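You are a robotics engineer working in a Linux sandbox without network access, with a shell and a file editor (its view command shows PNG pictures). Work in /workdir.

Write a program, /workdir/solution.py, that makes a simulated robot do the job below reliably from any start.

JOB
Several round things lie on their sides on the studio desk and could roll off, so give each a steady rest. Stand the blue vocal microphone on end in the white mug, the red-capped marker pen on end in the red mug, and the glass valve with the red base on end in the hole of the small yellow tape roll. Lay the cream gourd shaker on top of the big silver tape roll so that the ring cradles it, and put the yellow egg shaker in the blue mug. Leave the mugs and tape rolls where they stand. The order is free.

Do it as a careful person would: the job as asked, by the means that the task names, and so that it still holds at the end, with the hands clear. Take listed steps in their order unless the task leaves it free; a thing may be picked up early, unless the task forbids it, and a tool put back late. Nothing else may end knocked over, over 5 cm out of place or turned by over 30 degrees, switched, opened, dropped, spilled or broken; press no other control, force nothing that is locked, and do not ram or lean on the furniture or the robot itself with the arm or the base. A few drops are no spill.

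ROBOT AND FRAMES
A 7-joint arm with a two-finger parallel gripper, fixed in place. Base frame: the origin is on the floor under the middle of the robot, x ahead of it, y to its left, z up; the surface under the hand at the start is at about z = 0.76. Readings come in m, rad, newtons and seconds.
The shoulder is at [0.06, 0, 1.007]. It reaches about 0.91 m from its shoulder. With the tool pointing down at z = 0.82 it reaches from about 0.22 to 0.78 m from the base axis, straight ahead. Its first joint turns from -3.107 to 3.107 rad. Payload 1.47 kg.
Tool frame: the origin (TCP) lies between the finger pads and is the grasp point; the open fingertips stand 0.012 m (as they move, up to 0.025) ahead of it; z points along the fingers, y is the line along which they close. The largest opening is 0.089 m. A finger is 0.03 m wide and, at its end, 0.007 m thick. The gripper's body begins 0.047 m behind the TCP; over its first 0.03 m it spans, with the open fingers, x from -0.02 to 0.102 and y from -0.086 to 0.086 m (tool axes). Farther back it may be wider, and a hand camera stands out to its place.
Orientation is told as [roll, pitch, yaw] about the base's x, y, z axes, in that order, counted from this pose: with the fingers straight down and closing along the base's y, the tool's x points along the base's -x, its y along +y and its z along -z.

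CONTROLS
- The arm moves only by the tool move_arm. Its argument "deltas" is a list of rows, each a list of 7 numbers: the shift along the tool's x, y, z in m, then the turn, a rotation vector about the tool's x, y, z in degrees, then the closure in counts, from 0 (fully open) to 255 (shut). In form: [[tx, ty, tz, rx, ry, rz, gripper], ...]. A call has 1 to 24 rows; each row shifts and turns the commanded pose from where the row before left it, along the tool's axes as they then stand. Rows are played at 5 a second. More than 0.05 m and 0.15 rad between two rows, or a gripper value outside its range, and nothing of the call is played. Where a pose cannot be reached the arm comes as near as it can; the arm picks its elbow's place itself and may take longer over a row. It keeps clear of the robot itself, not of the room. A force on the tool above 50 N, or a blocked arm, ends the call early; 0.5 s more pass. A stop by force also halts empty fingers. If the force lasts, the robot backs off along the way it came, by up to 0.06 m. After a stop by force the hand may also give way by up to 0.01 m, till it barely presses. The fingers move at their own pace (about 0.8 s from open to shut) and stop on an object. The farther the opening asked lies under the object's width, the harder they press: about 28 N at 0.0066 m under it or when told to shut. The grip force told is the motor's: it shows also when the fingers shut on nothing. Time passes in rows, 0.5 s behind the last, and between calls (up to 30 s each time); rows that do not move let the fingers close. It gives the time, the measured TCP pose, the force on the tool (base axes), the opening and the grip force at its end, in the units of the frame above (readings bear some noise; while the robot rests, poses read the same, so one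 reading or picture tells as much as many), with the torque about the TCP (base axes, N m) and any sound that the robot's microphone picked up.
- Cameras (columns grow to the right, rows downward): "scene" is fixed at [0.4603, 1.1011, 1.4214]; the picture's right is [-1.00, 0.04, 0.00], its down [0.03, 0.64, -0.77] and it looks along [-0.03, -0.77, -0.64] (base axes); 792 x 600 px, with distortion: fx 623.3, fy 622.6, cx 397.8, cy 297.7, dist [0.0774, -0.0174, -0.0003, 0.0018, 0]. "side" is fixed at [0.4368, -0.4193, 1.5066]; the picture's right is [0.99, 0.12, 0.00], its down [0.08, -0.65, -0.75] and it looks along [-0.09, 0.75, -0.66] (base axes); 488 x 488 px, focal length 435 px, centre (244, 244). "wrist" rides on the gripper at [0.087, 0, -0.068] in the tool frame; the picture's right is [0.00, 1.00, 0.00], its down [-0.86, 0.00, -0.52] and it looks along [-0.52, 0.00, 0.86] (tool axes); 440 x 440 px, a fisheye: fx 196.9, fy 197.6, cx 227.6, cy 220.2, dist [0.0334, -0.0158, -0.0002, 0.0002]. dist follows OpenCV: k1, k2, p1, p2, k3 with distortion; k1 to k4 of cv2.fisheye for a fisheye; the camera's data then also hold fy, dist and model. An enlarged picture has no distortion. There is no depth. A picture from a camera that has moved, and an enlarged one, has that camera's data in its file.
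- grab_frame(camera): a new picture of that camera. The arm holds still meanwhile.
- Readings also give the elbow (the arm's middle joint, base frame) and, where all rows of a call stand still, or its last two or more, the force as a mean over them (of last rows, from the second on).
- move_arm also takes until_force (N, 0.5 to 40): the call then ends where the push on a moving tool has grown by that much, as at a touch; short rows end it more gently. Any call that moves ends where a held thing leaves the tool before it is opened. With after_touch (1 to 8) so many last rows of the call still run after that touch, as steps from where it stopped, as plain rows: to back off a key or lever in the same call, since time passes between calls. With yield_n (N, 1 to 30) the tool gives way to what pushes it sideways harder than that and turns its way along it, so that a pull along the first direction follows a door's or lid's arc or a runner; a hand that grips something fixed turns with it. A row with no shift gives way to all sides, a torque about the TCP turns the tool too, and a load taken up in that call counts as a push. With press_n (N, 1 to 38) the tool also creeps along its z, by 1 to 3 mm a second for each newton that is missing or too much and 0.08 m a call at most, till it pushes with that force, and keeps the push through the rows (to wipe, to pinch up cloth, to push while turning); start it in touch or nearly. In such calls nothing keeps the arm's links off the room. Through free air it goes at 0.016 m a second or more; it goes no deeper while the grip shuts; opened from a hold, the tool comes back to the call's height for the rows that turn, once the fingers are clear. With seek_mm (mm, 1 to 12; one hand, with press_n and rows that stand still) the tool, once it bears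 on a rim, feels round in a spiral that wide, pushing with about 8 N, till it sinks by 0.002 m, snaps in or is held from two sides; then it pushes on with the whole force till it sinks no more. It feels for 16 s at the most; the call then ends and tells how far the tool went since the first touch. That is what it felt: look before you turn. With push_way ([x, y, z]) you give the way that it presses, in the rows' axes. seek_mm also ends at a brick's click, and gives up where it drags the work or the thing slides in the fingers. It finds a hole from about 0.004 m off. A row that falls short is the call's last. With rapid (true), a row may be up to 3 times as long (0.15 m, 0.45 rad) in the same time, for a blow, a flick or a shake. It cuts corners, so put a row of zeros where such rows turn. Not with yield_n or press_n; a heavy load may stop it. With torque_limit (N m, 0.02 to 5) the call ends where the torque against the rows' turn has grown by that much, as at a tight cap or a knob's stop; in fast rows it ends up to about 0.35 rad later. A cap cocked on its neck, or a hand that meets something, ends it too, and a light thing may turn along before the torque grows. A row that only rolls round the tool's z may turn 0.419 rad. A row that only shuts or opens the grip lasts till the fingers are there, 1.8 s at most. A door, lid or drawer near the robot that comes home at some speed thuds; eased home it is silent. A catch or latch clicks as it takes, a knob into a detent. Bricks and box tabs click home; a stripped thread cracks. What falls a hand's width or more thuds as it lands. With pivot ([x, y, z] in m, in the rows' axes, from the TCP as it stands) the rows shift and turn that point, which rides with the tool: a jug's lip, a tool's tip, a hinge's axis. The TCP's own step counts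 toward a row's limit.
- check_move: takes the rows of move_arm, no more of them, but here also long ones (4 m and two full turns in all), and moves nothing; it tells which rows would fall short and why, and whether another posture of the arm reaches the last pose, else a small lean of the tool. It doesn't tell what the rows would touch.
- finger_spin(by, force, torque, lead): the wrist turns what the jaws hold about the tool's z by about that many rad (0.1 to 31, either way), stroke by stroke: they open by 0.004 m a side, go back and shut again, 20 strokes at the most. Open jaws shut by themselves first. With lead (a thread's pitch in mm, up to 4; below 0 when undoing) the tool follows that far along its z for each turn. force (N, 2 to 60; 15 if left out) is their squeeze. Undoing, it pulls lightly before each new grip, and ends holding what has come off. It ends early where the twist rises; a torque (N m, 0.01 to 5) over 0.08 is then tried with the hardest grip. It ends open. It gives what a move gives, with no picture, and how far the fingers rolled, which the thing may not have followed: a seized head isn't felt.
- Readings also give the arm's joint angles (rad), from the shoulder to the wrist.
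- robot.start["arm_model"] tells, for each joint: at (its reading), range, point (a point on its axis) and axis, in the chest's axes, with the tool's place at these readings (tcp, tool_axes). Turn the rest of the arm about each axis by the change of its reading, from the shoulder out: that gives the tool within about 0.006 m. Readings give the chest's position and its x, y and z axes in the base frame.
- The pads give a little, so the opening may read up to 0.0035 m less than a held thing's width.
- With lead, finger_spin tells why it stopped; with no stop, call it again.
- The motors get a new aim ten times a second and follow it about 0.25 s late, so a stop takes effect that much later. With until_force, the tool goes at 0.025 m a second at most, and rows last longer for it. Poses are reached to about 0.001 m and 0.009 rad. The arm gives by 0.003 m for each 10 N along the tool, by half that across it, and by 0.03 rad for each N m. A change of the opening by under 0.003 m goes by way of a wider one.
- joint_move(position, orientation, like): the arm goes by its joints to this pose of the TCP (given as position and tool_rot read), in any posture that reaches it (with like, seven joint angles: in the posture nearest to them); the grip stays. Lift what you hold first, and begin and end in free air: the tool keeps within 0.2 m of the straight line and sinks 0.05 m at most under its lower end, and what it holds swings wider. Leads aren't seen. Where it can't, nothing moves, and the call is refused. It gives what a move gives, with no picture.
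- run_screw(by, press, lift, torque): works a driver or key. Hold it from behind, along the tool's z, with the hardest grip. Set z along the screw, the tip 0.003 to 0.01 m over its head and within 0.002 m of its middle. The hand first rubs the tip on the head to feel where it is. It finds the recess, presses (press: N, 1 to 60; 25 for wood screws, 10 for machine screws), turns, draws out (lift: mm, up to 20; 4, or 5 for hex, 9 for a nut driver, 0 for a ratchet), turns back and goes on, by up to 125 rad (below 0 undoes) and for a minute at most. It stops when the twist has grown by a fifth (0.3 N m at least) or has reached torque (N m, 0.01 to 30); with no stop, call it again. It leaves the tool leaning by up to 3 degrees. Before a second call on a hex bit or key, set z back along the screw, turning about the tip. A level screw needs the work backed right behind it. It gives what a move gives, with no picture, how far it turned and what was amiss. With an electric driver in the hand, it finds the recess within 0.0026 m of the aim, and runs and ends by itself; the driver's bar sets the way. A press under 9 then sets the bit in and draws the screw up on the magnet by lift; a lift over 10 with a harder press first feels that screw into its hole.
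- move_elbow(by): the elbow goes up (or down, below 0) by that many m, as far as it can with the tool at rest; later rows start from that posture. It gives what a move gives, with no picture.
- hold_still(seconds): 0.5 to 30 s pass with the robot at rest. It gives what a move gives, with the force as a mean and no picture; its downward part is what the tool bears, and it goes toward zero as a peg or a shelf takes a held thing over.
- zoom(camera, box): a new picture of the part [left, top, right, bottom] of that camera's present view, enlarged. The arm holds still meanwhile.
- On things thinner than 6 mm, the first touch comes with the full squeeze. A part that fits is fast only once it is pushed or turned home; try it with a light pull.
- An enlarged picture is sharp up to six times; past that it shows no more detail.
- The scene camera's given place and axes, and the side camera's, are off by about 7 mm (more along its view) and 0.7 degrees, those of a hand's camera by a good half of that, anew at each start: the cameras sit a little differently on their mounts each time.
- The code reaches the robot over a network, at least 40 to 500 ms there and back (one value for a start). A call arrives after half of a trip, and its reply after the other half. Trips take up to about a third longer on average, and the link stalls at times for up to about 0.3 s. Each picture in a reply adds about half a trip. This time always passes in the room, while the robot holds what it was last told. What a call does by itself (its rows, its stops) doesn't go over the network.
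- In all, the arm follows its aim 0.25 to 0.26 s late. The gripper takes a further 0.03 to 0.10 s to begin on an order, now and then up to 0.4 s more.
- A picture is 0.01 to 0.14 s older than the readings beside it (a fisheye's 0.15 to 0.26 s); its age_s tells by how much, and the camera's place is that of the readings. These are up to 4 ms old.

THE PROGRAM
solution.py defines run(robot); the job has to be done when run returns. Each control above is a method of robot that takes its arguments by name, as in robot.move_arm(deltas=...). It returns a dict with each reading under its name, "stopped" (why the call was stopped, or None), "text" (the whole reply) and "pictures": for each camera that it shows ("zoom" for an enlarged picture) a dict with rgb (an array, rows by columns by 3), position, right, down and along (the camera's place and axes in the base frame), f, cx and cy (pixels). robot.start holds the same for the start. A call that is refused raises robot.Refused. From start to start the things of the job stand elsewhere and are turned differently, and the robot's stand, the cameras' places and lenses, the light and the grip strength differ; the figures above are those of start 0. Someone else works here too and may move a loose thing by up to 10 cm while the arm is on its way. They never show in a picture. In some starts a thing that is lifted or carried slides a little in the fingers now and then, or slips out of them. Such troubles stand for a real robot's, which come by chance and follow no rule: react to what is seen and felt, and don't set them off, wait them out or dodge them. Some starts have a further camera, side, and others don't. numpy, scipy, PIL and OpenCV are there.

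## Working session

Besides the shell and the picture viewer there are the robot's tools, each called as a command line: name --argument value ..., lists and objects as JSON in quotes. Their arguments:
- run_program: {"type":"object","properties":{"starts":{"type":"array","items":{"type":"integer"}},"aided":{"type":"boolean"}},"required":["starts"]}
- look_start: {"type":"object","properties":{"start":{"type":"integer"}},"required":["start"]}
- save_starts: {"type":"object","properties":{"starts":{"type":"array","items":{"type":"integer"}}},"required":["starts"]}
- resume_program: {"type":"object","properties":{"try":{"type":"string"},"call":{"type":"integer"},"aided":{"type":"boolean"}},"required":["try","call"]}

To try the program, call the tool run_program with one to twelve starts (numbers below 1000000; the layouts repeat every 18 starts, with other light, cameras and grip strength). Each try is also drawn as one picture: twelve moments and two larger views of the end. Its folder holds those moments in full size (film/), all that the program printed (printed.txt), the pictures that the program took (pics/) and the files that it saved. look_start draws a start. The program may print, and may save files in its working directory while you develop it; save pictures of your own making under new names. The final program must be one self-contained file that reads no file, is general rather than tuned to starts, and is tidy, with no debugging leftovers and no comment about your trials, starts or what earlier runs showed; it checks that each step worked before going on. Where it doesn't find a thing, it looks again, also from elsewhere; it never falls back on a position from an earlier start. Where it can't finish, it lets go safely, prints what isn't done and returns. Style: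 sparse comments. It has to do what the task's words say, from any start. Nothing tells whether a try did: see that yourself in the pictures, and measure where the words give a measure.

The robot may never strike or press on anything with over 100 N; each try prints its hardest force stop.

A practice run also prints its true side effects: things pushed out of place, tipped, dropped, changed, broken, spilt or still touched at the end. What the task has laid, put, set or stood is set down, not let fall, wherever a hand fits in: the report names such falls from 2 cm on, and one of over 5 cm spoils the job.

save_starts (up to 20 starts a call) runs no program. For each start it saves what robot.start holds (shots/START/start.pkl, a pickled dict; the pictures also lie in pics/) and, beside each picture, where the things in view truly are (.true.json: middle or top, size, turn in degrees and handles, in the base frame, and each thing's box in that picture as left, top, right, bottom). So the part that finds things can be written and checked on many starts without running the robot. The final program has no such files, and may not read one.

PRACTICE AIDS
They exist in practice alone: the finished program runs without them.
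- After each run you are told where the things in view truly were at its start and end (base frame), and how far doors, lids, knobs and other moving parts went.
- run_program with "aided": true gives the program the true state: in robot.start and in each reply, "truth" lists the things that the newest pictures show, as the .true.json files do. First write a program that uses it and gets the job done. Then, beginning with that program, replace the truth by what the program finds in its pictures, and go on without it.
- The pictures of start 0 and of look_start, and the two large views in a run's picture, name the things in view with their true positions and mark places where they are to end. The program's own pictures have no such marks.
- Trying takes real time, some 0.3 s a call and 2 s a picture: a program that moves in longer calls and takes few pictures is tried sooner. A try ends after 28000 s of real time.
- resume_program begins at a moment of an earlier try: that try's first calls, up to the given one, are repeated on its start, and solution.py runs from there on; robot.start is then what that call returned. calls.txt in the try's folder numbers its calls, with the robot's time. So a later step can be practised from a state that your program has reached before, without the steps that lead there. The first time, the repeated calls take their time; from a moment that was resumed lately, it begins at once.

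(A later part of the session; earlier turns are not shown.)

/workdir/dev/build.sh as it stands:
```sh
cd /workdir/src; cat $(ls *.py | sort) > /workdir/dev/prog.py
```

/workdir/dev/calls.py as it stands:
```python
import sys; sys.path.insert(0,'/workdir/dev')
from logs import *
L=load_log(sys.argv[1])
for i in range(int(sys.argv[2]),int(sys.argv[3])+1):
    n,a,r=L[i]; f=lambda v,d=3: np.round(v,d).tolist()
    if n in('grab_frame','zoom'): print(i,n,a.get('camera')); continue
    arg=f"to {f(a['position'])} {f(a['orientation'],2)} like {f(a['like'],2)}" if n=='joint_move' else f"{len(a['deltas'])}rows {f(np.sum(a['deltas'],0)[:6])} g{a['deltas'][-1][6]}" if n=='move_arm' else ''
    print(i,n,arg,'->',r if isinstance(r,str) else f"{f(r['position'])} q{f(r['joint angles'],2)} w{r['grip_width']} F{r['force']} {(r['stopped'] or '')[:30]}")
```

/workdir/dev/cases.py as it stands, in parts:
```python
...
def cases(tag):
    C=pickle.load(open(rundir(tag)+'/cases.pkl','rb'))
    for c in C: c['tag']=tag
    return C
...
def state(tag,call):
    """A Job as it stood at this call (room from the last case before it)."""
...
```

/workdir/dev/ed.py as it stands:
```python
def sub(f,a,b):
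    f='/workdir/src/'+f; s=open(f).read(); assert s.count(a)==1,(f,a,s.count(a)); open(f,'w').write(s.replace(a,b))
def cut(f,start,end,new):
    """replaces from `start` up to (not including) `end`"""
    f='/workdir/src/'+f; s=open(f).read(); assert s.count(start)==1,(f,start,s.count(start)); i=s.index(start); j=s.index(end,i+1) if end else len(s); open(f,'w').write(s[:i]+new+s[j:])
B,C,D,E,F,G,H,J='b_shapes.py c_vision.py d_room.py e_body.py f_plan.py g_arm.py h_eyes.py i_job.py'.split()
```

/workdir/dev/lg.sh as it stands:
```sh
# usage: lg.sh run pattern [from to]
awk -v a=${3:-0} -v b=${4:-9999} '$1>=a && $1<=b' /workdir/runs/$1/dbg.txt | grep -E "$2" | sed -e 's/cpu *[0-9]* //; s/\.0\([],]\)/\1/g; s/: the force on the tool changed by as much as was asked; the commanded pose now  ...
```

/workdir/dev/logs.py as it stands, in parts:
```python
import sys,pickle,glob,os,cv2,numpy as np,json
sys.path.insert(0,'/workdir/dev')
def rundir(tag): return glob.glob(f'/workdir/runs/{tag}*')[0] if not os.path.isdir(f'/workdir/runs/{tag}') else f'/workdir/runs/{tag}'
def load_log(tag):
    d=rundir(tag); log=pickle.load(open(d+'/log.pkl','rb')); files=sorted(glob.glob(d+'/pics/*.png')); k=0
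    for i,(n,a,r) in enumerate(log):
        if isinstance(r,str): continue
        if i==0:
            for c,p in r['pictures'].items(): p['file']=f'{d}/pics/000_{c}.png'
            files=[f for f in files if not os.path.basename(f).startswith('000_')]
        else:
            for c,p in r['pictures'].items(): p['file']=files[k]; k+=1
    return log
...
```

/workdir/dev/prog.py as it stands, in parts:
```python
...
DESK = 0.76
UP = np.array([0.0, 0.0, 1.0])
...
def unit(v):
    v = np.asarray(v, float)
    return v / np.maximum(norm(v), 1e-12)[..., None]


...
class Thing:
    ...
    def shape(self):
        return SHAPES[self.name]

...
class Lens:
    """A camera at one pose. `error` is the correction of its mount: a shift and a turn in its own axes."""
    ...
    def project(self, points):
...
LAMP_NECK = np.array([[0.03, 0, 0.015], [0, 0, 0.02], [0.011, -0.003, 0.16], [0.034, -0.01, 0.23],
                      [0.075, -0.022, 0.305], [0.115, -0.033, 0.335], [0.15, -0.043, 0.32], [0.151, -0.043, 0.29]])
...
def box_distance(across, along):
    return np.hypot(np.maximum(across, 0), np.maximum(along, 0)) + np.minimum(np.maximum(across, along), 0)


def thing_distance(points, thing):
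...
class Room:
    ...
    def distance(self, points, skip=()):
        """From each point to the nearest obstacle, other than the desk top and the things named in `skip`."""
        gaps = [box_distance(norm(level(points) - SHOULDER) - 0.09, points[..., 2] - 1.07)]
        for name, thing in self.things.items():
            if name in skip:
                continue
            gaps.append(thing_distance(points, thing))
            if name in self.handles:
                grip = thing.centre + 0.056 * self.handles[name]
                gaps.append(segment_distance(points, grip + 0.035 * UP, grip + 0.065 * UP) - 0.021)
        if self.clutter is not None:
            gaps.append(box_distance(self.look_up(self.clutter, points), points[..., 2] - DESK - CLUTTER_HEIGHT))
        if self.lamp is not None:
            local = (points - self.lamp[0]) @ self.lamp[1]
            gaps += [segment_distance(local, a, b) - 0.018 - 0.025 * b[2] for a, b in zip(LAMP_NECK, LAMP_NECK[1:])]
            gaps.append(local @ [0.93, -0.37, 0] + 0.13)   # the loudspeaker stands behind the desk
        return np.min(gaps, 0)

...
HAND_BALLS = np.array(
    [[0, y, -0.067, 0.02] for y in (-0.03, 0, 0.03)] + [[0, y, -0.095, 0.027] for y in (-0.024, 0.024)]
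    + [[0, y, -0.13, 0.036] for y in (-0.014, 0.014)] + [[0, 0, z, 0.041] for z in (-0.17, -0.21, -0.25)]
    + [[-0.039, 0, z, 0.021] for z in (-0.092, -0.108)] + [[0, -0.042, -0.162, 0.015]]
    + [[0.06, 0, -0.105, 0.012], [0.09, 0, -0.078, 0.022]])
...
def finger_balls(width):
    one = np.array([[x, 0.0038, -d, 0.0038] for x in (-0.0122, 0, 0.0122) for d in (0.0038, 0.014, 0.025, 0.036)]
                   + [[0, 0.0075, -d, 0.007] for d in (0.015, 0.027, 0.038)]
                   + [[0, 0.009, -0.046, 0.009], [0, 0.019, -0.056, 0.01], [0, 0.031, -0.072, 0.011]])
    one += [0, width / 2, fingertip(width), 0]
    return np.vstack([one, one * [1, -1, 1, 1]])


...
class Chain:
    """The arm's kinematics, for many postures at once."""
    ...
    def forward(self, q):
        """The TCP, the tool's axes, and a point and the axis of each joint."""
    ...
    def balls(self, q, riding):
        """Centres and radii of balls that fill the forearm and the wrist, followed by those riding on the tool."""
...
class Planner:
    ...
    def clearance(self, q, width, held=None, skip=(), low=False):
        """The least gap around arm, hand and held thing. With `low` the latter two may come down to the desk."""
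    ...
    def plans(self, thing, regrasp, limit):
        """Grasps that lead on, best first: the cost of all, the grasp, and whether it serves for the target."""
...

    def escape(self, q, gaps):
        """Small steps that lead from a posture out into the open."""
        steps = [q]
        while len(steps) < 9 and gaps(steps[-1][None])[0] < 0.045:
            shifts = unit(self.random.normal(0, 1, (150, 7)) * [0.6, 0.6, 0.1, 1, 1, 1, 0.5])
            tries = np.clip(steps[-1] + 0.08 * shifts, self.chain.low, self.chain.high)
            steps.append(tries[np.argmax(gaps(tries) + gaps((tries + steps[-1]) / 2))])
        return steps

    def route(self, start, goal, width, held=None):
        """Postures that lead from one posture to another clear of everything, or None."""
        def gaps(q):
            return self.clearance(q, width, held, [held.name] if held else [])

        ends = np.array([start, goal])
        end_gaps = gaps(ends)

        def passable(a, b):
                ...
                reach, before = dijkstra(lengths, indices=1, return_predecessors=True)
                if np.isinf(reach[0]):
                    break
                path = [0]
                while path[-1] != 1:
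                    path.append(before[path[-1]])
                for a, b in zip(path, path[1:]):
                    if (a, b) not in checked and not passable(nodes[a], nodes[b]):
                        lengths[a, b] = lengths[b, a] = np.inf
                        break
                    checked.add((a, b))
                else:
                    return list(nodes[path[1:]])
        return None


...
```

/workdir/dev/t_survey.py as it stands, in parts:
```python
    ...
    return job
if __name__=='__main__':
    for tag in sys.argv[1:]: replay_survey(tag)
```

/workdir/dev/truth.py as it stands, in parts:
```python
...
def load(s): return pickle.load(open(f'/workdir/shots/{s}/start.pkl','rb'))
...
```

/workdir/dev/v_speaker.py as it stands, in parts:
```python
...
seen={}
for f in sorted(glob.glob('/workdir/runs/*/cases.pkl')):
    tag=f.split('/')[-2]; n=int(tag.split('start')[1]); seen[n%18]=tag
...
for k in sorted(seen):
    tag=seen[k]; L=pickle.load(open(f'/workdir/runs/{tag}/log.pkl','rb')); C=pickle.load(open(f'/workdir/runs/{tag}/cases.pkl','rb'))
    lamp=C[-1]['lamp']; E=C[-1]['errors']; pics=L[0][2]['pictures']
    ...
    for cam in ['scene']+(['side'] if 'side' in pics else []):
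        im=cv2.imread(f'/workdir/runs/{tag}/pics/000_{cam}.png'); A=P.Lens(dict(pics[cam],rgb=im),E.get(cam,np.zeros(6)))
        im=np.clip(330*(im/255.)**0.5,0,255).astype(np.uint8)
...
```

View /workdir/v/a.png

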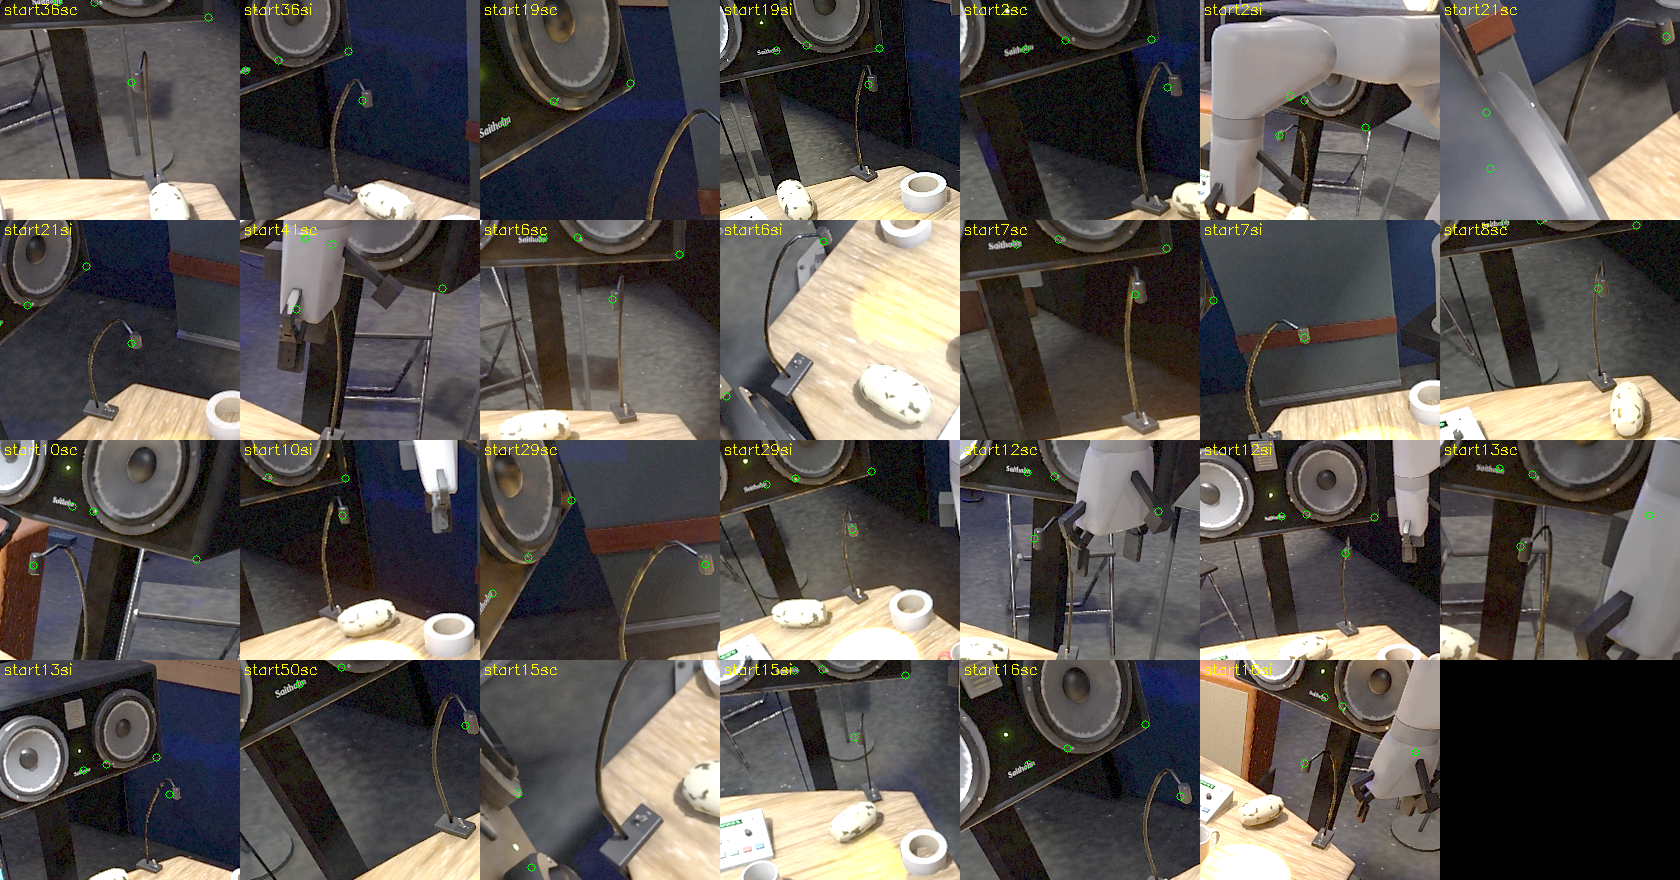

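```bash
cd /workdir; export OPENBLAS_NUM_THREADS=1; cat > dev/v_furn.py <<'E'
import sys,pickle,glob,re; sys.path.insert(0,'/workdir/dev')
import numpy as np, prog as P, cv2
from logs import *
def views():
    seen={}
    for f in sorted(glob.glob('/workdir/runs/*/cases.pkl')):
        tag=f.split('/')[-2]; n=int(tag.split('start')[1]); seen[n%18]=tag
    for k in sorted(seen):
        tag=seen[k]; L=pickle.load(open(f'/workdir/runs/{tag}/log.pkl','rb')); C=pickle.load(open(f'/workdir/runs/{tag}/cases.pkl','rb'))
        lamp=C[-1]['lamp']; E=C[-1]['errors']; pics=L[0][2]['pictures']
        for cam in ['scene']+(['side'] if 'side' in pics else []):
            im=cv2.imread(f'/workdir/runs/{tag}/pics/000_{cam}.png'); A=P.Lens(dict(pics[cam],rgb=im),E.get(cam,np.zeros(6)))
            yield tag[9:]+cam[:2],np.clip(300*(im/255.)**0.6,0,255).astype(np.uint8),A,lamp
if __name__=='__main__':
    tiles=[]
    for n,im,A,lamp in views():
        t=cv2.resize(im,(200,170),interpolation=cv2.INTER_AREA); cv2.putText(t,n,(3,14),0,0.5,(0,255,255),1); tiles.append(t)
    while len(tiles)%8: tiles.append(0*tiles[0])
    cv2.imwrite('/workdir/v/a.png',np.vstack([np.hstack(tiles[i:i+8]) for i in range(0,len(tiles),8)]))
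E
python dev/v_furn.py
```

```text
(no output)
```

View /workdir/v/a.png

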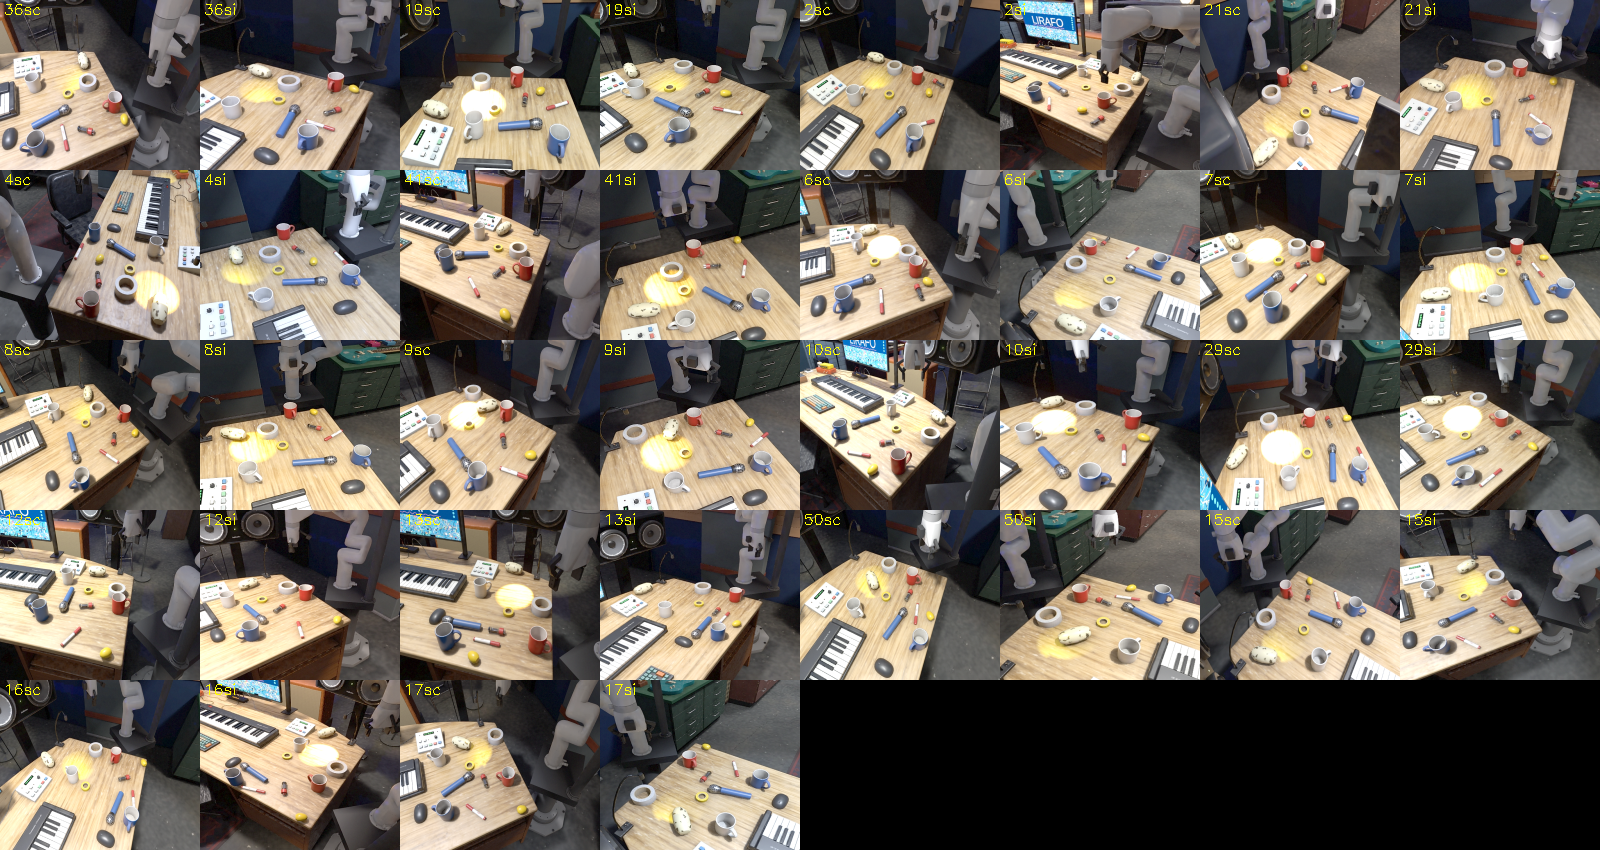

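```bash
cd /workdir; export OPENBLAS_NUM_THREADS=1; python - <<'E'
import sys; sys.path.insert(0,'dev')
from v_furn import *
V={n:(im,A,l) for n,im,A,l in views()}
def box(im,A,l,o,a,b,c,col):
    cs=np.array([o+i*a+j*b+k*c for i in(0,1) for j in(0,1) for k in(0,1)])
    for i in range(8):
        for j in (1,2,4):
            if not i&j:
                uv=A.project(l[0]+np.linspace(cs[i],cs[i|j],12)@l[1].T)
                cv2.polylines(im,[np.round(uv).astype(np.int32)],False,col,1)
n=np.array([0.98,-0.2,0]);t=np.array([0.2,0.98,0]);U=P.UP
T=[]
for k in ('2si','10sc','13si','16si'):
    im,A,l=V[k]
    box(im,A,l,-0.045*n+0.125*t+0.295*U,-0.3*n,-0.55*t,0.3*U,(0,255,0))
    box(im,A,l,np.array([0.0,-0.5,0.1]),np.array([-0.1,0,0]),np.array([0,-0.6,0]),0.4*U,(0,0,255))
    s=488/im.shape[0]; im=cv2.resize(im,None,fx=s,fy=s); T.append(im[:330,:488])
cv2.imwrite('v/a.png',np.vstack([np.hstack(T[:2]),np.hstack(T[2:])]))
E
```

```text
(no output)
```

View /workdir/v/a.png

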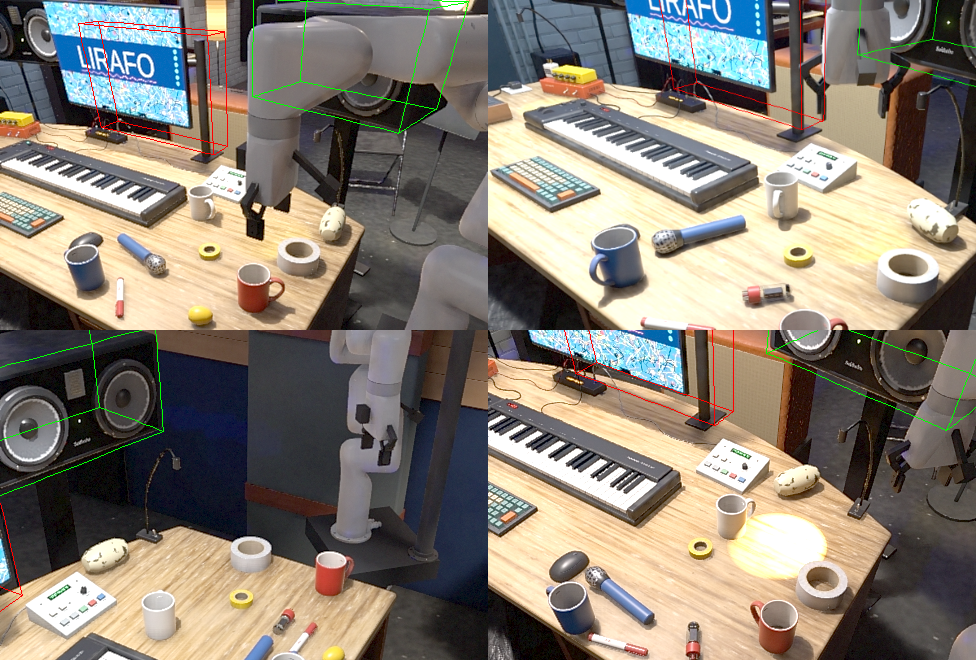

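```bash
cd /workdir; export OPENBLAS_NUM_THREADS=1; sh dev/lg.sh 018_start21 'TROUBLE|BUG|False|lower|feel|no route|examine|sought|SAGGED|postponed|set down|picked|choose|recovered' ; echo; sh dev/lg.sh 018_start41 'TROUBLE|BUG|False|no route|examine|sought|SAGGED|postponed|set down|choose|recovered'; echo;  sh dev/lg.sh 018_start16 'TROUBLE|BUG|False|no route|examine|sought|SAGGED|postponed|set down|recovered|egg'; cat dev/t_plan.py
```

```text
 10   12.8s find blue mug n3 False None
 18   64.5s choose egg final cost0.0 tilt0 pitch0 s-4 w68 [1.2,-0.3,0,2.6,-0,0.8,0.2]
 25   75.4s picked egg w44.8 [-3.7,-0,15.5]
 34   91.3s lower short 0.6 [-1,-0.1,0.9] stopped in row 14
 46  117.0s choose gourd final cost0.7 tilt41 pitch40 s28 w89 [0.4,0.8,-0,1.3,-0.8,1,1.6]
 51  134.0s choose gourd final cost0.8 tilt41 pitch40 s15 w89 [0.3,0.8,-0,1.3,-0.8,1,1.6]
 58  144.2s picked gourd w71.5 [10.1,0,11.9]
 69  161.0s lower short 6.4 [-0.3,0.3,-0.5] stopped in row 7
 82  195.1s choose pen final cost0.0 tilt30 pitch-30 s-55 w41 [0.7,0.4,-0,2,0.8,0.7,-1.7]
 89  205.0s picked pen w16.9 [37.1,-0,47]
102  228.6s lower short -0.7 [0.3,0.4,0.6] stopped in row 13
115  254.5s choose microphone final cost0.0 tilt17 pitch20 s26 w56 [0.6,0.6,0,1.6,0.2,0.7,-0.6]
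122  264.1s picked microphone w33.4 [20.6,0,20.1]
123  268.3s travel TROUBLE the held thing left the tool; the commanded pose is now the measured one
126  274.5s set down here
129  278.2s recovered
142  293.6s examine microphone [638,406,781] True 0.68 err[-4,-0,-0] yaw -97/-104 elev 3/tilt72 z[0.748,0.815]
142  293.6s sought ('microphone',) True
144  308.2s choose microphone final cost0.0 tilt27 pitch30 s29 w56 [0.4,0.6,0,1.6,0.6,0.7,-1.4]
151  317.8s picked microphone w34.4 [17.8,-0,25.2]
152  320.0s travel TROUBLE the held thing left the tool; the commanded pose is now the measured one
155  326.2s set down here
158  329.9s recovered
160  340.1s choose valve final cost0.0 tilt30 pitch30 s23 w55 [0.6,0.6,-0,1.5,0.3,1.5,0.6]
167  350.3s picked valve w30.7 [-11.3,-0,23.9]
168  353.2s travel TROUBLE the held thing left the tool; the commanded pose is now the measured one
171  359.5s set down here
174  363.2s recovered
187  378.2s examine valve [463,294,775] True 0.61 err[-1,1,0] yaw -12/-15 elev 0/tilt36 z[0.753,0.797]
187  378.2s sought ('valve',) True
189  393.0s choose valve final cost0.5 tilt30 pitch30 s23 w55 [0.4,0.7,-0,1.4,0.3,1.5,0.5]
196  404.3s picked valve w30.7 [-12.1,0,25.8]
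208  422.7s lower short 0.4 [0.1,-0.4,-0.3] stopped in row 14
241  459.5s examine microphone [636,400,781] True 0.65 err[-3,-1,-0] yaw -96/-103 elev 3/tilt72 z[0.748,0.815]
241  459.5s sought ('microphone',) True
243  473.0s choose microphone final cost0.4 tilt27 pitch30 s29 w56 [0.4,0.6,0,1.6,0.6,0.7,1.7]
250  485.2s picked microphone w34.2 [-19.2,-0,24.7]
262  507.2s lower short 2.3 [-1.2,-0.5,-1.9] stopped in row 13

 10   14.1s find blue mug n3 False None
 10   14.1s find yellow roll n3 False None
 18   68.9s choose egg final cost0.2 tilt0 pitch-0 s-4 w68 [0.4,-0.3,-0,2.7,0,0.8,0.8]
 50  134.6s choose gourd final cost1.0 tilt21 pitch20 s16 w89 [-0.6,1,-0,1,-0.3,1,-1.7]
 84  202.4s choose pen final cost0.0 tilt40 pitch40 s58 w42 [0.4,0,0,2.5,-1.3,0.6,2.1]
113  265.0s choose microphone final cost0.0 tilt3 pitch-0 s22 w56 [-0.2,0.9,0,1.1,0,1.2,2.4]
144  322.0s no route
145  333.6s no route
146  347.9s no route
147  361.0s no route
148  373.9s no route
149  386.1s no route
149  386.1s approach TROUBLE no way to take the valve
150  400.1s no route
152  412.1s recovered
156  434.2s choose valve final cost0.0 tilt40 pitch40 s23 w55 [0.2,0.4,0,1.9,-0.6,1.3,2.4]
184  474.2s at_rest valve n3 False False 0.37 off[1,-0,47] err[-1,-0,0] yaw 74/-95 elev 90/tilt90 z[0.76,0.855]
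198  489.3s at_rest valve n5 False False 0.46 off[1,-1,48] err[-1,-0,1] yaw 112/-95 elev 89/tilt90 z[0.76,0.855]

 10   13.8s find yellow roll n3 False None
 10   13.8s find white mug n3 False None
 10   13.8s find egg n5 True 0.91 at [136,384] err[1,1,0] yaw -103/-104 elev 0/tilt0 z[0.76,0.803]
 18   65.5s choose egg final cost0.0 tilt0 pitch0 s-4 w68 [1.4,-0.1,-0,2.5,0,0.8,0]
 21   66.5s find egg n2 True 0.84 at [135,384] err[-0,1,0] yaw -106/-104 elev -0/tilt0 z[0.76,0.803]
 25   75.8s check_grip TROUBLE the egg slipped out
 28   82.2s set down here
 31   85.4s recovered
 44  101.1s find egg n4 True 0.87 at [135,391] err[-1,-0,1] yaw -106/-105 elev 0/tilt0 z[0.76,0.803]
 44  101.1s examine egg [136,391,782] True 0.87 err[-1,-0,1] yaw -106/-105 elev 0/tilt0 z[0.76,0.803]
 44  101.1s sought ('egg',) True
 46  111.1s choose egg final cost0.0 tilt0 pitch0 s-4 w68 [1.4,-0.1,-0,2.4,0,0.8,0.1]
 49  112.2s find egg n2 True 0.87 at [135,391] err[-1,0,1] yaw -107/-105 elev -0/tilt0 z[0.76,0.803]
 53  120.6s picked egg w45.3 [-3,-0,15.7]
 59  125.6s gauge egg 0.65 [0.82,0.24,0.11] moved [-0.8,-0.2,0.7] 2.0deg err[-1,-1,-1] yaw -120/-119 elev -24/tilt22 z[0.881,0.941] w45.3
 71  141.5s at_rest egg n3 True True 0.52 off[-1,5,28] err[4,6,-0] yaw 61/-117 elev 1/tilt24 z[0.758,0.819]
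 89  175.7s find silver roll n3 False 0.72 at [424,112] err[0,0,-0]
 93  180.9s find silver roll n3 False 0.72 at [424,112] err[0,0,-0]
108  197.1s at_rest gourd n3 False False 0.19 off[-10,-15,81] err[-9,-13,-2] yaw -143/-144 elev 1/tilt0 z[0.807,0.879]
204  350.0s at_rest valve n3 False False 0.42 off[-0,4,45] err[0,6,-2] yaw 89/-49 elev 74/tilt90 z[0.76,0.855]
import sys,time; sys.path.insert(0,'/workdir/dev')
from prog import *; from truth import *
rooms=pickle.load(open('/workdir/dev/rooms.pkl','rb'))
names=[a for a in sys.argv[1:] if not a.isdigit()] or list(TASKS)
starts=[int(a) for a in sys.argv[1:] if a.isdigit()] or range(18)
def desc(m,thing):
    h=thing.in_tool(m.p,m.R)
    return f"t{np.degrees(angle_between(m.R[:,2],-UP)):.0f} p{np.degrees(np.arcsin(-h.axis[2])):.0f} s{-h.centre@h.axis*1000:.0f}"
for s in starts:
    st=load(s); room=rooms[s]; ch=Chain(st); pl=Planner(ch,room); out=[]
    q0=ch.inverse(np.array([SHOULDER+0.47*unit(level(room.things['yellow roll'].centre-SHOULDER))+1.18*UP]),TOOL_DOWN[None]@turn(np.pi*UP))[0][0]
    for n in TASKS:
        th=room.things[n]; t=time.time()
        if n not in names: continue
        pr=pl.plans(th,True,np.inf)
        if not pr: out.append(f'{n} NONE'); continue
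        c,g,final=pr[0]; held=th.in_tool(g.p,g.R); w=2*th.shape.radius_at(-held.centre@held.axis)
        e=min((pl.placings if final else pl.layings)(held,w),key=lambda e:e.cost+travel(g.q,e.q)); t1=time.time()
        qa=ch.inverse(g.away[None],g.R[None],g.q[None])[0][0]
        r0=pl.route(q0,g.q,g.width); r=pl.route(qa,e.q,w,held)
        txt=f"{n[:3]}{'' if final else ' LAY'} {c:.1f}"
        if c>4 or not r or not r0 or len(names)==1: txt+=f" (g{g.cost:.1f} e{e.cost:.1f} {desc(g,th)} {np.round(g.q,1).tolist()} routes {r0 and len(r0)},{r and len(r)} {t1-t:.0f}+{time.time()-t1:.0f}s)".replace(', ',',')
        out.append(txt)
        if final: room.things[n]=held.in_room(e.p,e.R)
    print(s,' | '.join(out),flush=True)
```

```bash
cd /workdir; export OPENBLAS_NUM_THREADS=1; cat dev/ed.py; python - <<'E'
import sys; sys.path.insert(0,'dev')
from ed import *
sub(D,"""            gaps.append(local @ [0.93, -0.37, 0] + 0.13)   # the loudspeaker stands behind the desk
""","""            cabinet = box_distance(local @ [0.98, -0.2, 0] + 0.04, local @ [0.2, 0.98, 0] - 0.125)
            gaps += [box_distance(cabinet, 0.29 - local[..., 2]),   # the loudspeaker behind the desk,
                     local @ [0.93, -0.37, 0] + 0.13,               # its stand,
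                     box_distance(local[..., 0] - 0.05, local[..., 1] + 0.48)]   # and the screen
""")
E
sh dev/build.sh; python dev/calls.py 018_start41 140 153 | cut -c1-250
cat > dev/t_bump.py <<'E'
import sys,pickle,glob; sys.path.insert(0,'/workdir/dev')
import numpy as np, prog as P
for f in sorted(glob.glob('/workdir/runs/01[5-9]*/cases.pkl')+glob.glob('/workdir/runs/02*/cases.pkl')):
    L=pickle.load(open(f.replace('cases','log'),'rb')); C=pickle.load(open(f,'rb')); lamp=C[-1]['lamp']; ch=P.Chain(L[0][2])
    q=np.array([r['joint angles'] for n,a,r in L if not isinstance(r,str) and 'joint angles' in r]); q=np.vstack([q[:-1]+t*np.diff(q,axis=0) for t in np.linspace(0,1,8)])
    c,r=ch.balls(q,np.vstack([P.HAND_BALLS,P.finger_balls(0.0887)])); local=(c-lamp[0])@lamp[1]
    g=P.box_distance(P.box_distance(local @ [0.98, -0.2, 0] + 0.04, local @ [0.2, 0.98, 0] - 0.125),0.29-local[...,2])-r
    m=P.box_distance(local[..., 0] - 0.05, local[..., 1] + 0.48)-r
    print(f.split('/')[-2],round(g.min()*1000),round(m.min()*1000),end='; ')
E
python dev/t_bump.py
```

```text
def sub(f,a,b):
    f='/workdir/src/'+f; s=open(f).read(); assert s.count(a)==1,(f,a,s.count(a)); open(f,'w').write(s.replace(a,b))
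def cut(f,start,end,new):
    """replaces from `start` up to (not including) `end`"""
    f='/workdir/src/'+f; s=open(f).read(); assert s.count(start)==1,(f,start,s.count(start)); i=s.index(start); j=s.index(end,i+1) if end else len(s); open(f,'w').write(s[:i]+new+s[j:])
B,C,D,E,F,G,H,J='b_shapes.py c_vision.py d_room.py e_body.py f_plan.py g_arm.py h_eyes.py i_job.py'.split()
140 hold_still  -> [0.709, -0.393, 0.896] q[-0.89, 1.07, 0.1, 1.18, 1.7, 1.28, 0.85] w0.069 F[-0.1, -0.3, -0.2] 
141 grab_frame wrist
142 zoom scene
143 zoom side
144 move_arm 1rows [0, 0, 0, 0, 0, 0] g97 -> [0.709, -0.393, 0.896] q[-0.89, 1.07, 0.1, 1.18, 1.7, 1.28, 0.85] w0.055 F[0.4, 0.1, 0.8] 
145 move_arm 1rows [0, 0, 0, 0, 0, 0] g97 -> [0.709, -0.393, 0.896] q[-0.89, 1.07, 0.1, 1.18, 1.7, 1.28, 0.85] w0.055 F[0.1, 0.5, -0.1] 
146 move_arm 1rows [0, 0, 0, 0, 0, 0] g132 -> [0.709, -0.393, 0.896] q[-0.89, 1.07, 0.1, 1.18, 1.7, 1.28, 0.85] w0.0428 F[0.6, 0.4, -0.3] 
147 move_arm 1rows [0, 0, 0, 0, 0, 0] g97 -> [0.709, -0.393, 0.896] q[-0.89, 1.07, 0.1, 1.18, 1.7, 1.28, 0.85] w0.0545 F[0.6, 0.2, -0.4] 
148 move_arm 1rows [0, 0, 0, 0, 0, 0] g97 -> [0.709, -0.393, 0.896] q[-0.89, 1.07, 0.1, 1.18, 1.7, 1.28, 0.85] w0.0545 F[-0.1, -0.6, 1.0] 
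149 move_arm 1rows [0, 0, 0, 0, 0, 0] g132 -> [0.709, -0.393, 0.896] q[-0.89, 1.07, 0.1, 1.18, 1.7, 1.28, 0.85] w0.0427 F[0.5, 0.3, 1.1] 
150 hold_still  -> [0.709, -0.393, 0.896] q[-0.89, 1.07, 0.1, 1.18, 1.7, 1.28, 0.85] w0.0427 F[-0.2, -0.4, 0.7] 
151 hold_still  -> [0.709, -0.393, 0.896] q[-0.89, 1.07, 0.1, 1.18, 1.7, 1.28, 0.85] w0.0427 F[0.4, -0.5, 0.4] 
152 grab_frame wrist
153 move_arm 1rows [0, 0, 0, 0, 0, 0] g97 -> [0.709, -0.393, 0.896] q[-0.89, 1.07, 0.1, 1.18, 1.7, 1.28, 0.85] w0.0551 F[-0.2, -0.6, 0.1] Traceback (most recent call last):
  File "/workdir/dev/t_bump.py", line 4, in <module>
    L=pickle.load(open(f.replace('cases','log'),'rb')); C=pickle.load(open(f,'rb')); lamp=C[-1]['lamp']; ch=P.Chain(L[0][2])
                                                                                          ~~~~~^^^^^^^^
KeyError: 'lamp'
```

```bash
cd /workdir; export OPENBLAS_NUM_THREADS=1; sed -i "s/lamp=C\[-1\]\['lamp'\]; ch/lamp=C[-1].get('lamp')\n    if lamp is None: continue\n    ch/" dev/t_bump.py; python dev/t_bump.py; echo; cat dev/cases.py; cat dev/replay.py | head -30; sh dev/lg.sh 018_start41 '' 128 156
```

```text
016_start13 34 251; 016_start2 156 220; 016_start5 160 154; 016_start7 174 185; 017_start10 101 256; 017_start12 58 186; 017_start15 104 217; 017_start16 160 164; 017_start17 112 182; 017_start32 155 238; 017_start4 221 199; 017_start6 106 147; 017_start8 212 175; 017_start9 82 198; 018_start12 58 168; 018_start16 159 166; 018_start19 -26 161; 018_start21 137 205; 018_start29 -32 119; 018_start32 156 238; 018_start36 114 218; 018_start41 158 156; 018_start50 233 239; 018_start6 106 151; 
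import sys; sys.path.insert(0,'/workdir/dev')
from prog import *; import prog; from logs import *; from draw import overlay; from mont import mont
from types import SimpleNamespace as NS
_L={}
def cases(tag):
    C=pickle.load(open(rundir(tag)+'/cases.pkl','rb'))
    for c in C: c['tag']=tag
    return C
def build(c):
    """-> scout-like Job with the case's room, and its pictures"""
    if c['tag'] not in _L: _L[c['tag']]=load_log(c['tag'])
    L=_L[c['tag']]; rob=Replay(L); job=Job(rob)
    for k,e in c['errors'].items():
        if k in job.eyes.errors: job.eyes.errors[k][:]=e
    job.room.things={t[0]:Thing(*t) for t in c['things']}; job.held=c['held'] and Thing(*c['held']); job.done=set(c['done']); job.lost=set(c.get('lost',set(SHAPES)-set(job.room.things)))
    pics=[]
    for i,key,cam,p,R,w,q in c['pics']:
        a=job.arm; a.p,a.R,a.width,a.q=p,R,w,q
        d=L[i][2]['pictures'][key]; pics.append(job.eyes.develop(cam,dict(d,rgb=cv2.imread(d['file'])[...,::-1].copy())))
        pics[-1].label=cam+('Z' if key=='zoom' else '')
    return job,pics
def show(sel,path='/workdir/v/a.png',size=260,cols=6,per=3):
    ims=[]
    for tag,call,name in sel:
        c=[c for c in cases(tag) if c['call']==call and c['name']==name][-1]; job,pics=build(c); th=Thing(*c['thing']) if c['thing'] else job.room.things[name]
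        for p in (pics+[None]*per)[:per]:
            if p is None: ims.append(np.zeros((size,size,3),np.uint8)); continue
            col,_,seen=colour_score(name,th.centre[None],th.axis[None],p)
            ims.append(overlay(p,[th],size,label=f'{call} {p.label} m{match(th,[p]):.2f} c{col[0]:.2f} s{seen[0]:.2f}'))
    mont(ims,cols,path)
import glob
def tags(*runs): return sorted(os.path.basename(d) for r in runs for d in glob.glob(f'/workdir/runs/{r}_*') if os.path.exists(d+'/cases.pkl'))
def true_thing(c):
    """The true pose in a case, where the truth entry determines it."""
    t,n=c['truth'],c['name']
    if not t: return None
    m=np.array(t['centre'],float); y=np.radians(t['yaw']); sh=SHAPES[n]; z0,z1=t['foot_top_z']
    if 'mug' in n: return Thing(n,level(m-0.019*heading(y))+DESK*UP,UP)
    if sh.hollow: return Thing(n,level(m)+DESK*UP,UP)
    if abs(m[2]-DESK-sh.rest)<0.005: return Thing(n,*sh.lying(m[:2],np.array(y-(0 if n in('gourd','pen') else np.pi/2))))
    if n=='valve' and abs(t['tilt']-90)<2 and z1-z0>0.094: return Thing(n,m+[0,0,0.0003],UP)
def state(tag,call):
    """A Job as it stood at this call (room from the last case before it)."""
    C=cases(tag); c0=[c for c in C if c['call']==10][-1]; job,pics=build(c0); wood=wood_map(pics)
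    job.room.lamp=find_lamp(wood); job.room.map_clutter(wood)
    job.room.handles={n:find_handle(t,pics) for n,t in job.room.things.items() if 'mug' in n}
    c=[c for c in C if c['call']<=call][-1]; job.room.things={t[0]:Thing(*t) for t in c['things']}; job.held=c['held'] and Thing(*c['held']); job.done=c['done']
    L=_L[tag]; job.arm.note(next(x[2] for x in L[call::-1] if isinstance(x[2],dict) and 'grip_width' in x[2]))
    return job,L
"""Replays a run with the program that it used; writes cases.pkl into the run's folder."""
import sys,os,shutil,tempfile; sys.path.insert(0,'/workdir/dev')
from logs import *; import harness
d=rundir(sys.argv[1]); L=load_log(sys.argv[1]); tmp=tempfile.mkdtemp(); os.chdir(tmp); sys.path.insert(0,d)
import prog_used
harness.run(Replay(L),prog_used); shutil.copy('cases.pkl',d)
130  288.0s gauge microphone 0.52 [0.4,0.54,0.52] moved [-0.2,-0.5,0.1] 0.2deg err[3,1,2] yaw 93/24 elev 90/tilt87 z[0.87,1.084] w33.9
130  288.0s find white mug n3 True 0.62 at [780,-363] err[0,-2,0]
131  292.4s carry placings cost0.8 tilt90 to go [0,-0,0] w33.9 [-0.8,1,0.1,1.1,1.7,1.2,1.1]
133  301.3s   stopped: stopped in row 13 [0.3,-0.9,-0.9]
133  301.3s lower short 0.7 [0.3,-0.9,-0.9] stopped in row 13
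139  309.5s let go
143  310.8s at_rest microphone n3 True True 0.50 off[-0,-3,114] err[4,-1,2] yaw 159/24 elev 88/tilt88 z[0.766,0.979]
144  322.0s no route
145  333.6s no route
146  347.9s no route
147  361.0s no route
148  373.9s no route
149  386.1s no route
149  386.1s approach TROUBLE no way to take the valve
150  400.1s no route
152  412.1s recovered
156  434.2s choose valve final cost0.0 tilt40 pitch40 s23 w55 [0.2,0.4,0,1.9,-0.6,1.3,2.4]
```

```bash
cd /workdir; export OPENBLAS_NUM_THREADS=1; cat > dev/t_stuck.py <<'E'
import sys,time; sys.path.insert(0,'/workdir/dev')
from cases import *
job,L=state('018_start41',144); pl=job.planner; q=job.arm.q; w=job.arm.width
print(pl.clearance(q[None],w))
c,r=job.arm.chain.balls(q[None],np.vstack([HAND_BALLS,finger_balls(w)])); c=c[0]
for n in list(job.room.things): 
    g=thing_distance(c,job.room.things[n])-r; print(n,g.argmin(),round(g.min(),3),end='; ')
print(); print('z',(c[:,2]-DESK-r).min(), 'all',(job.room.distance(c)-r).round(3)[:26])
goal=pl.plans(job.room.things['valve'],True,np.inf)[0][1].q
gaps=lambda q:pl.clearance(q,w)
for k in range(3):
    s=pl.escape(q,gaps); print(gaps(np.array(s)).round(3), job.arm.chain.forward(np.array(s))[0][-1].round(3))
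    t=time.time(); r=pl.route(q,goal,w); print(r and len(r),time.time()-t)
E
python dev/t_stuck.py
```

```text
[0.02089194]
red mug 2 0.175; silver roll 1 0.068; white mug 52 0.036; blue mug 34 0.305; yellow roll 25 0.079; microphone 44 0.044; gourd 1 0.037; egg 34 0.347; pen 10 0.175; valve 2 0.255; 
z 0.023608772612980354 all [0.021 0.037 0.046 0.077 0.047 0.076 0.116 0.155 0.048 0.064 0.135 0.095
 0.093 0.097 0.106 0.086 0.099 0.073 0.081 0.087 0.052 0.124 0.123 0.146
 0.106 0.079]
[0.021 0.025 0.03  0.035 0.038 0.039 0.04  0.04  0.04 ] [ 0.669 -0.362  0.937]
None 11.85807752609253
[0.021 0.022 0.026 0.032 0.038 0.038 0.038 0.036 0.038] [ 0.698 -0.4    0.947]
None 12.50874400138855
[0.021 0.026 0.033 0.037 0.036 0.039 0.039 0.039 0.041] [ 0.666 -0.355  0.936]
None 11.832256078720093
```

```bash
cd /workdir; export OPENBLAS_NUM_THREADS=1; cat > dev/t_stuck2.py <<'E'
import sys,time; sys.path.insert(0,'/workdir/dev')
from cases import *
job,L=state('018_start41',144); pl=job.planner; q=job.arm.q; w=job.arm.width; ch=job.arm.chain
for i in range(120,140):
    if L[i][0] in('joint_move',): qq=np.array(L[i][2]['joint angles']); print(i,np.round(L[i][2]['position'],3),qq.round(2),pl.clearance(qq[None],w).round(3),pl.clearance(np.linspace(q,qq,30),w).min().round(3))
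print('wrist',ch.forward(q[None])[2][0,5].round(3),'lamp',(job.room.lamp[0]+LAMP_NECK@job.room.lamp[1].T).round(2).tolist())
gaps=lambda q:pl.clearance(q,w)
# drifted escapes
for k in range(12):
    drift=unit(pl.random.normal(0,1,3)+UP); steps=[q]
    for _ in range(14):
        shifts = unit(pl.random.normal(0, 1, (100, 7)) * [0.6, 0.6, 0.1, 1, 1, 1, 0.5])
        tries = np.clip(steps[-1] + 0.08 * shifts, ch.low, ch.high)
        tcp,_,pts,_=ch.forward(tries)
        g=np.minimum(gaps(tries),gaps((tries + steps[-1]) / 2))
        steps.append(tries[np.argmax(np.minimum(g,0.032)*5+0.5*(tcp+pts[:,5])@drift)])
    print(drift.round(1),gaps(np.array(steps)).round(3)[[2,5,8,11,14]],ch.forward(np.array(steps))[0][-1].round(2))
E
python dev/t_stuck2.py
```

```text
121 [ 0.762 -0.199  0.923] [-0.5   0.95  0.01  0.95  0.86  1.27  1.71] [0.06] -0.001
122 [ 0.786 -0.32   1.017] [-0.73  0.98  0.1   1.05  1.7   1.21  1.07] [0.018] -0.015
123 [ 0.774 -0.363  1.001] [-0.76  0.99  0.08  1.05  1.72  1.16  1.06] [0.013] -0.007
wrist [ 0.46  -0.442  0.945] lamp [[0.41, -0.57, 0.78], [0.41, -0.6, 0.78], [0.41, -0.59, 0.92], [0.42, -0.57, 0.99], [0.43, -0.52, 1.06], [0.44, -0.48, 1.1], [0.45, -0.45, 1.08], [0.45, -0.45, 1.05]]
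[ 0.1 -0.1  1. ] [0.027 0.033 0.032 0.031 0.034] [ 0.7  -0.47  1.04]
[ 0.4 -0.4  0.8] [0.028 0.034 0.032 0.035 0.032] [ 0.74 -0.45  1.08]
[-0.1  0.8  0.6] [0.029 0.031 0.033 0.034 0.031] [ 0.62 -0.27  1.02]
[ 0.5 -0.   0.8] [0.03  0.032 0.034 0.03  0.032] [ 0.75 -0.43  1.04]
[ 0.1 -0.9 -0.3] [0.027 0.034 0.031 0.032 0.033] [ 0.71 -0.54  0.92]
[-0.9 -0.4  0.2] [0.025 0.031 0.029 0.033 0.032] [ 0.55 -0.46  0.97]
[ 0.6  0.1 -0.8] [0.023 0.031 0.031 0.032 0.034] [ 0.72 -0.42  0.92]
[ 0.2 -1.   0.2] [0.022 0.034 0.032 0.034 0.034] [ 0.7  -0.56  0.96]
[-0.4  0.   0.9] [0.03  0.032 0.035 0.034 0.032] [ 0.63 -0.37  1.09]
[0.3 0.2 0.9] [0.026 0.034 0.032 0.031 0.032] [ 0.7  -0.38  1.06]
[0.5 0.5 0.7] [0.024 0.032 0.032 0.032 0.029] [ 0.75 -0.39  1.03]
[-0.1  0.7  0.7] [0.028 0.033 0.032 0.031 0.033] [ 0.64 -0.28  1.  ]
```

```bash
cd /workdir; export OPENBLAS_NUM_THREADS=1; python - <<'E'
import sys; sys.path.insert(0,'dev')
from ed import *
cut(F,"    def escape(self","    def route(self",'''    def escape(self, q, gaps):
        """Small steps that lead from a posture out into the open; in a dead end it tries other directions."""
        ways = []
        for urge in (0, *[0.25] * 6):
            steps, drift = [q], urge * unit(UP + self.random.normal(0, 1, 3))
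            while len(steps) < (18 if urge else 9) and gaps(steps[-1][None])[0] < 0.05:
                shifts = unit(self.random.normal(0, 1, (120, 7)) * [0.6, 0.6, 0.1, 1, 1, 1, 0.5])
                tries = np.clip(steps[-1] + 0.08 * shifts, self.chain.low, self.chain.high)
                tcp, _, joints, _ = self.chain.forward(tries)
                merit = gaps(tries) + gaps((tries + steps[-1]) / 2) + (tcp + joints[:, 5]) @ drift
                steps.append(tries[np.argmax(merit)])
            ways.append(steps)
            if gaps(steps[-1][None])[0] >= 0.05:
                break
        return max(ways, key=lambda steps: gaps(steps[-1][None])[0])

''')
E
sh dev/build.sh; sed -i 's/range(3)/range(8)/' dev/t_stuck.py; python dev/t_stuck.py | tail -16
```

```text
 0.045 0.044 0.045 0.045 0.048 0.047] [ 0.613 -0.341  1.019]
None 16.370212078094482
[0.021 0.021 0.023 0.023 0.023 0.021 0.027 0.03  0.037 0.034 0.035 0.035
 0.031 0.023 0.023 0.021 0.018 0.041] [ 0.781 -0.348  1.172]
None 22.25921058654785
[0.021 0.024 0.028 0.028 0.032 0.028 0.035 0.037 0.039 0.039 0.042 0.046
 0.044 0.05 ] [ 0.633 -0.393  0.975]
5 16.196224451065063
[0.021 0.024 0.023 0.028 0.032 0.033 0.037 0.037 0.036 0.036 0.037 0.029
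 0.021 0.036 0.05 ] [ 0.754 -0.224  1.058]
None 15.556492328643799
[0.021 0.025 0.03  0.03  0.033 0.036 0.034 0.039 0.041 0.042 0.046 0.05 ] [ 0.636 -0.398  0.971]
5 13.711095094680786
[0.021 0.027 0.028 0.032 0.036 0.038 0.04  0.042 0.042 0.04  0.048 0.046
 0.045 0.048 0.05  0.047 0.051] [ 0.623 -0.382  0.978]
None 23.78674292564392
```

```bash
cd /workdir; export OPENBLAS_NUM_THREADS=1; cat > dev/t_stuck2.py <<'E'
import sys,time; sys.path.insert(0,'/workdir/dev')
from cases import *
job,L=state('018_start41',144); pl=job.planner; q=job.arm.q; w=job.arm.width; ch=job.arm.chain
gaps=lambda q:pl.clearance(q,w)
goal=pl.plans(job.room.things['valve'],True,np.inf)[0][1].q
print(q.round(2),goal.round(2),gaps(goal[None]))
def who(q):
    c,r=ch.balls(q[None],np.vstack([HAND_BALLS,finger_balls(w)])); c=c[0]
    o={n:(thing_distance(c,t)-r) for n,t in job.room.things.items()}; o['all']=job.room.distance(c)-r
    n=min(o,key=lambda n:o[n].min()-1e-6*(n!='all')); return n,int(o[n].argmin()),round(o[n].min(),3)
for k in range(4):
    s=pl.escape(q,gaps)[-1]; tcp,R,J,_=ch.forward(s[None]); print('end',s.round(2),tcp.round(2),J[0,5].round(2),who(s))
    path=np.linspace(s,goal,40); g=gaps(path); print('  direct',who(path[g.argmin()]),g.argmin())
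print({n:t.centre.round(2).tolist() for n,t in job.room.things.items()})
E
python dev/t_stuck2.py
```

```text
[-0.89  1.07  0.1   1.18  1.7   1.28  0.85] [ 0.16  0.41  0.03  1.94 -0.64  1.26  2.44] [0.04082352]
end [-1.    0.88  0.1   1.56  1.93  1.81  0.76] [[ 0.62 -0.36  1.01]] [ 0.38 -0.43  0.94] ('all', 0, np.float64(0.05))
  direct ('valve', 44, np.float64(-0.004)) 35
end [-1.06  0.9   0.1   1.6   2.21  1.53  0.77] [[ 0.6  -0.48  0.96]] [ 0.35 -0.44  0.92] ('all', 23, np.float64(0.05))
  direct ('gourd', 19, np.float64(-0.011)) 9
end [-0.98  0.84  0.09  1.63  1.94  1.92  0.95] [[ 0.61 -0.32  1.03]] [ 0.38 -0.42  0.95] ('all', 0, np.float64(0.044))
  direct ('valve', 61, np.float64(-0.001)) 25
end [-0.66  1.12  0.12  0.84  1.93  1.73  0.95] [[ 0.77 -0.21  1.12]] [ 0.58 -0.36  1.03] ('microphone', 18, np.float64(0.073))
  direct ('valve', 52, np.float64(0.016)) 34
{'red mug': [0.36, -0.15, 0.76], 'silver roll': [0.46, -0.32, 0.76], 'white mug': [0.78, -0.36, 0.76], 'blue mug': [0.8, -0.02, 0.76], 'yellow roll': [0.6, -0.3, 0.76], 'microphone': [0.78, -0.37, 0.87], 'gourd': [0.46, -0.32, 0.84], 'egg': [0.8, -0.02, 0.79], 'pen': [0.36, -0.15, 0.83], 'valve': [0.5, -0.11, 0.78]}
```

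```bash
cd /workdir; export OPENBLAS_NUM_THREADS=1; python - <<'E'
import sys; sys.path.insert(0,'dev')
from ed import *
sub(F,"""                        lengths[a, b] = lengths[b, a] = np.inf
""","""                        lengths[a, b] = lengths[b, a] = np.inf
                        lengths[[a, b]] += 0.02   # other ways through these postures are likely blocked too
""")
E
sh dev/build.sh; cat > dev/t_stuck.py <<'E'
import sys,time; sys.path.insert(0,'/workdir/dev')
from cases import *
job,L=state('018_start41',144); pl=job.planner; q=job.arm.q; w=job.arm.width
goal=pl.plans(job.room.things['valve'],True,np.inf)[0][1].q
for k in range(12):
    t=time.time(); r=pl.route(q,goal,w); print(r and len(r),round(time.time()-t,1),end=' | ')
E
python dev/t_stuck.py
```

```text
None 16.1 | None 16.3 | None 15.7 | None 20.8 | 4 13.6 | None 16.8 | None 20.7 | None 16.1 | 3 12.9 | 3 14.2 | None 17.7 | None 21.3 | 
```

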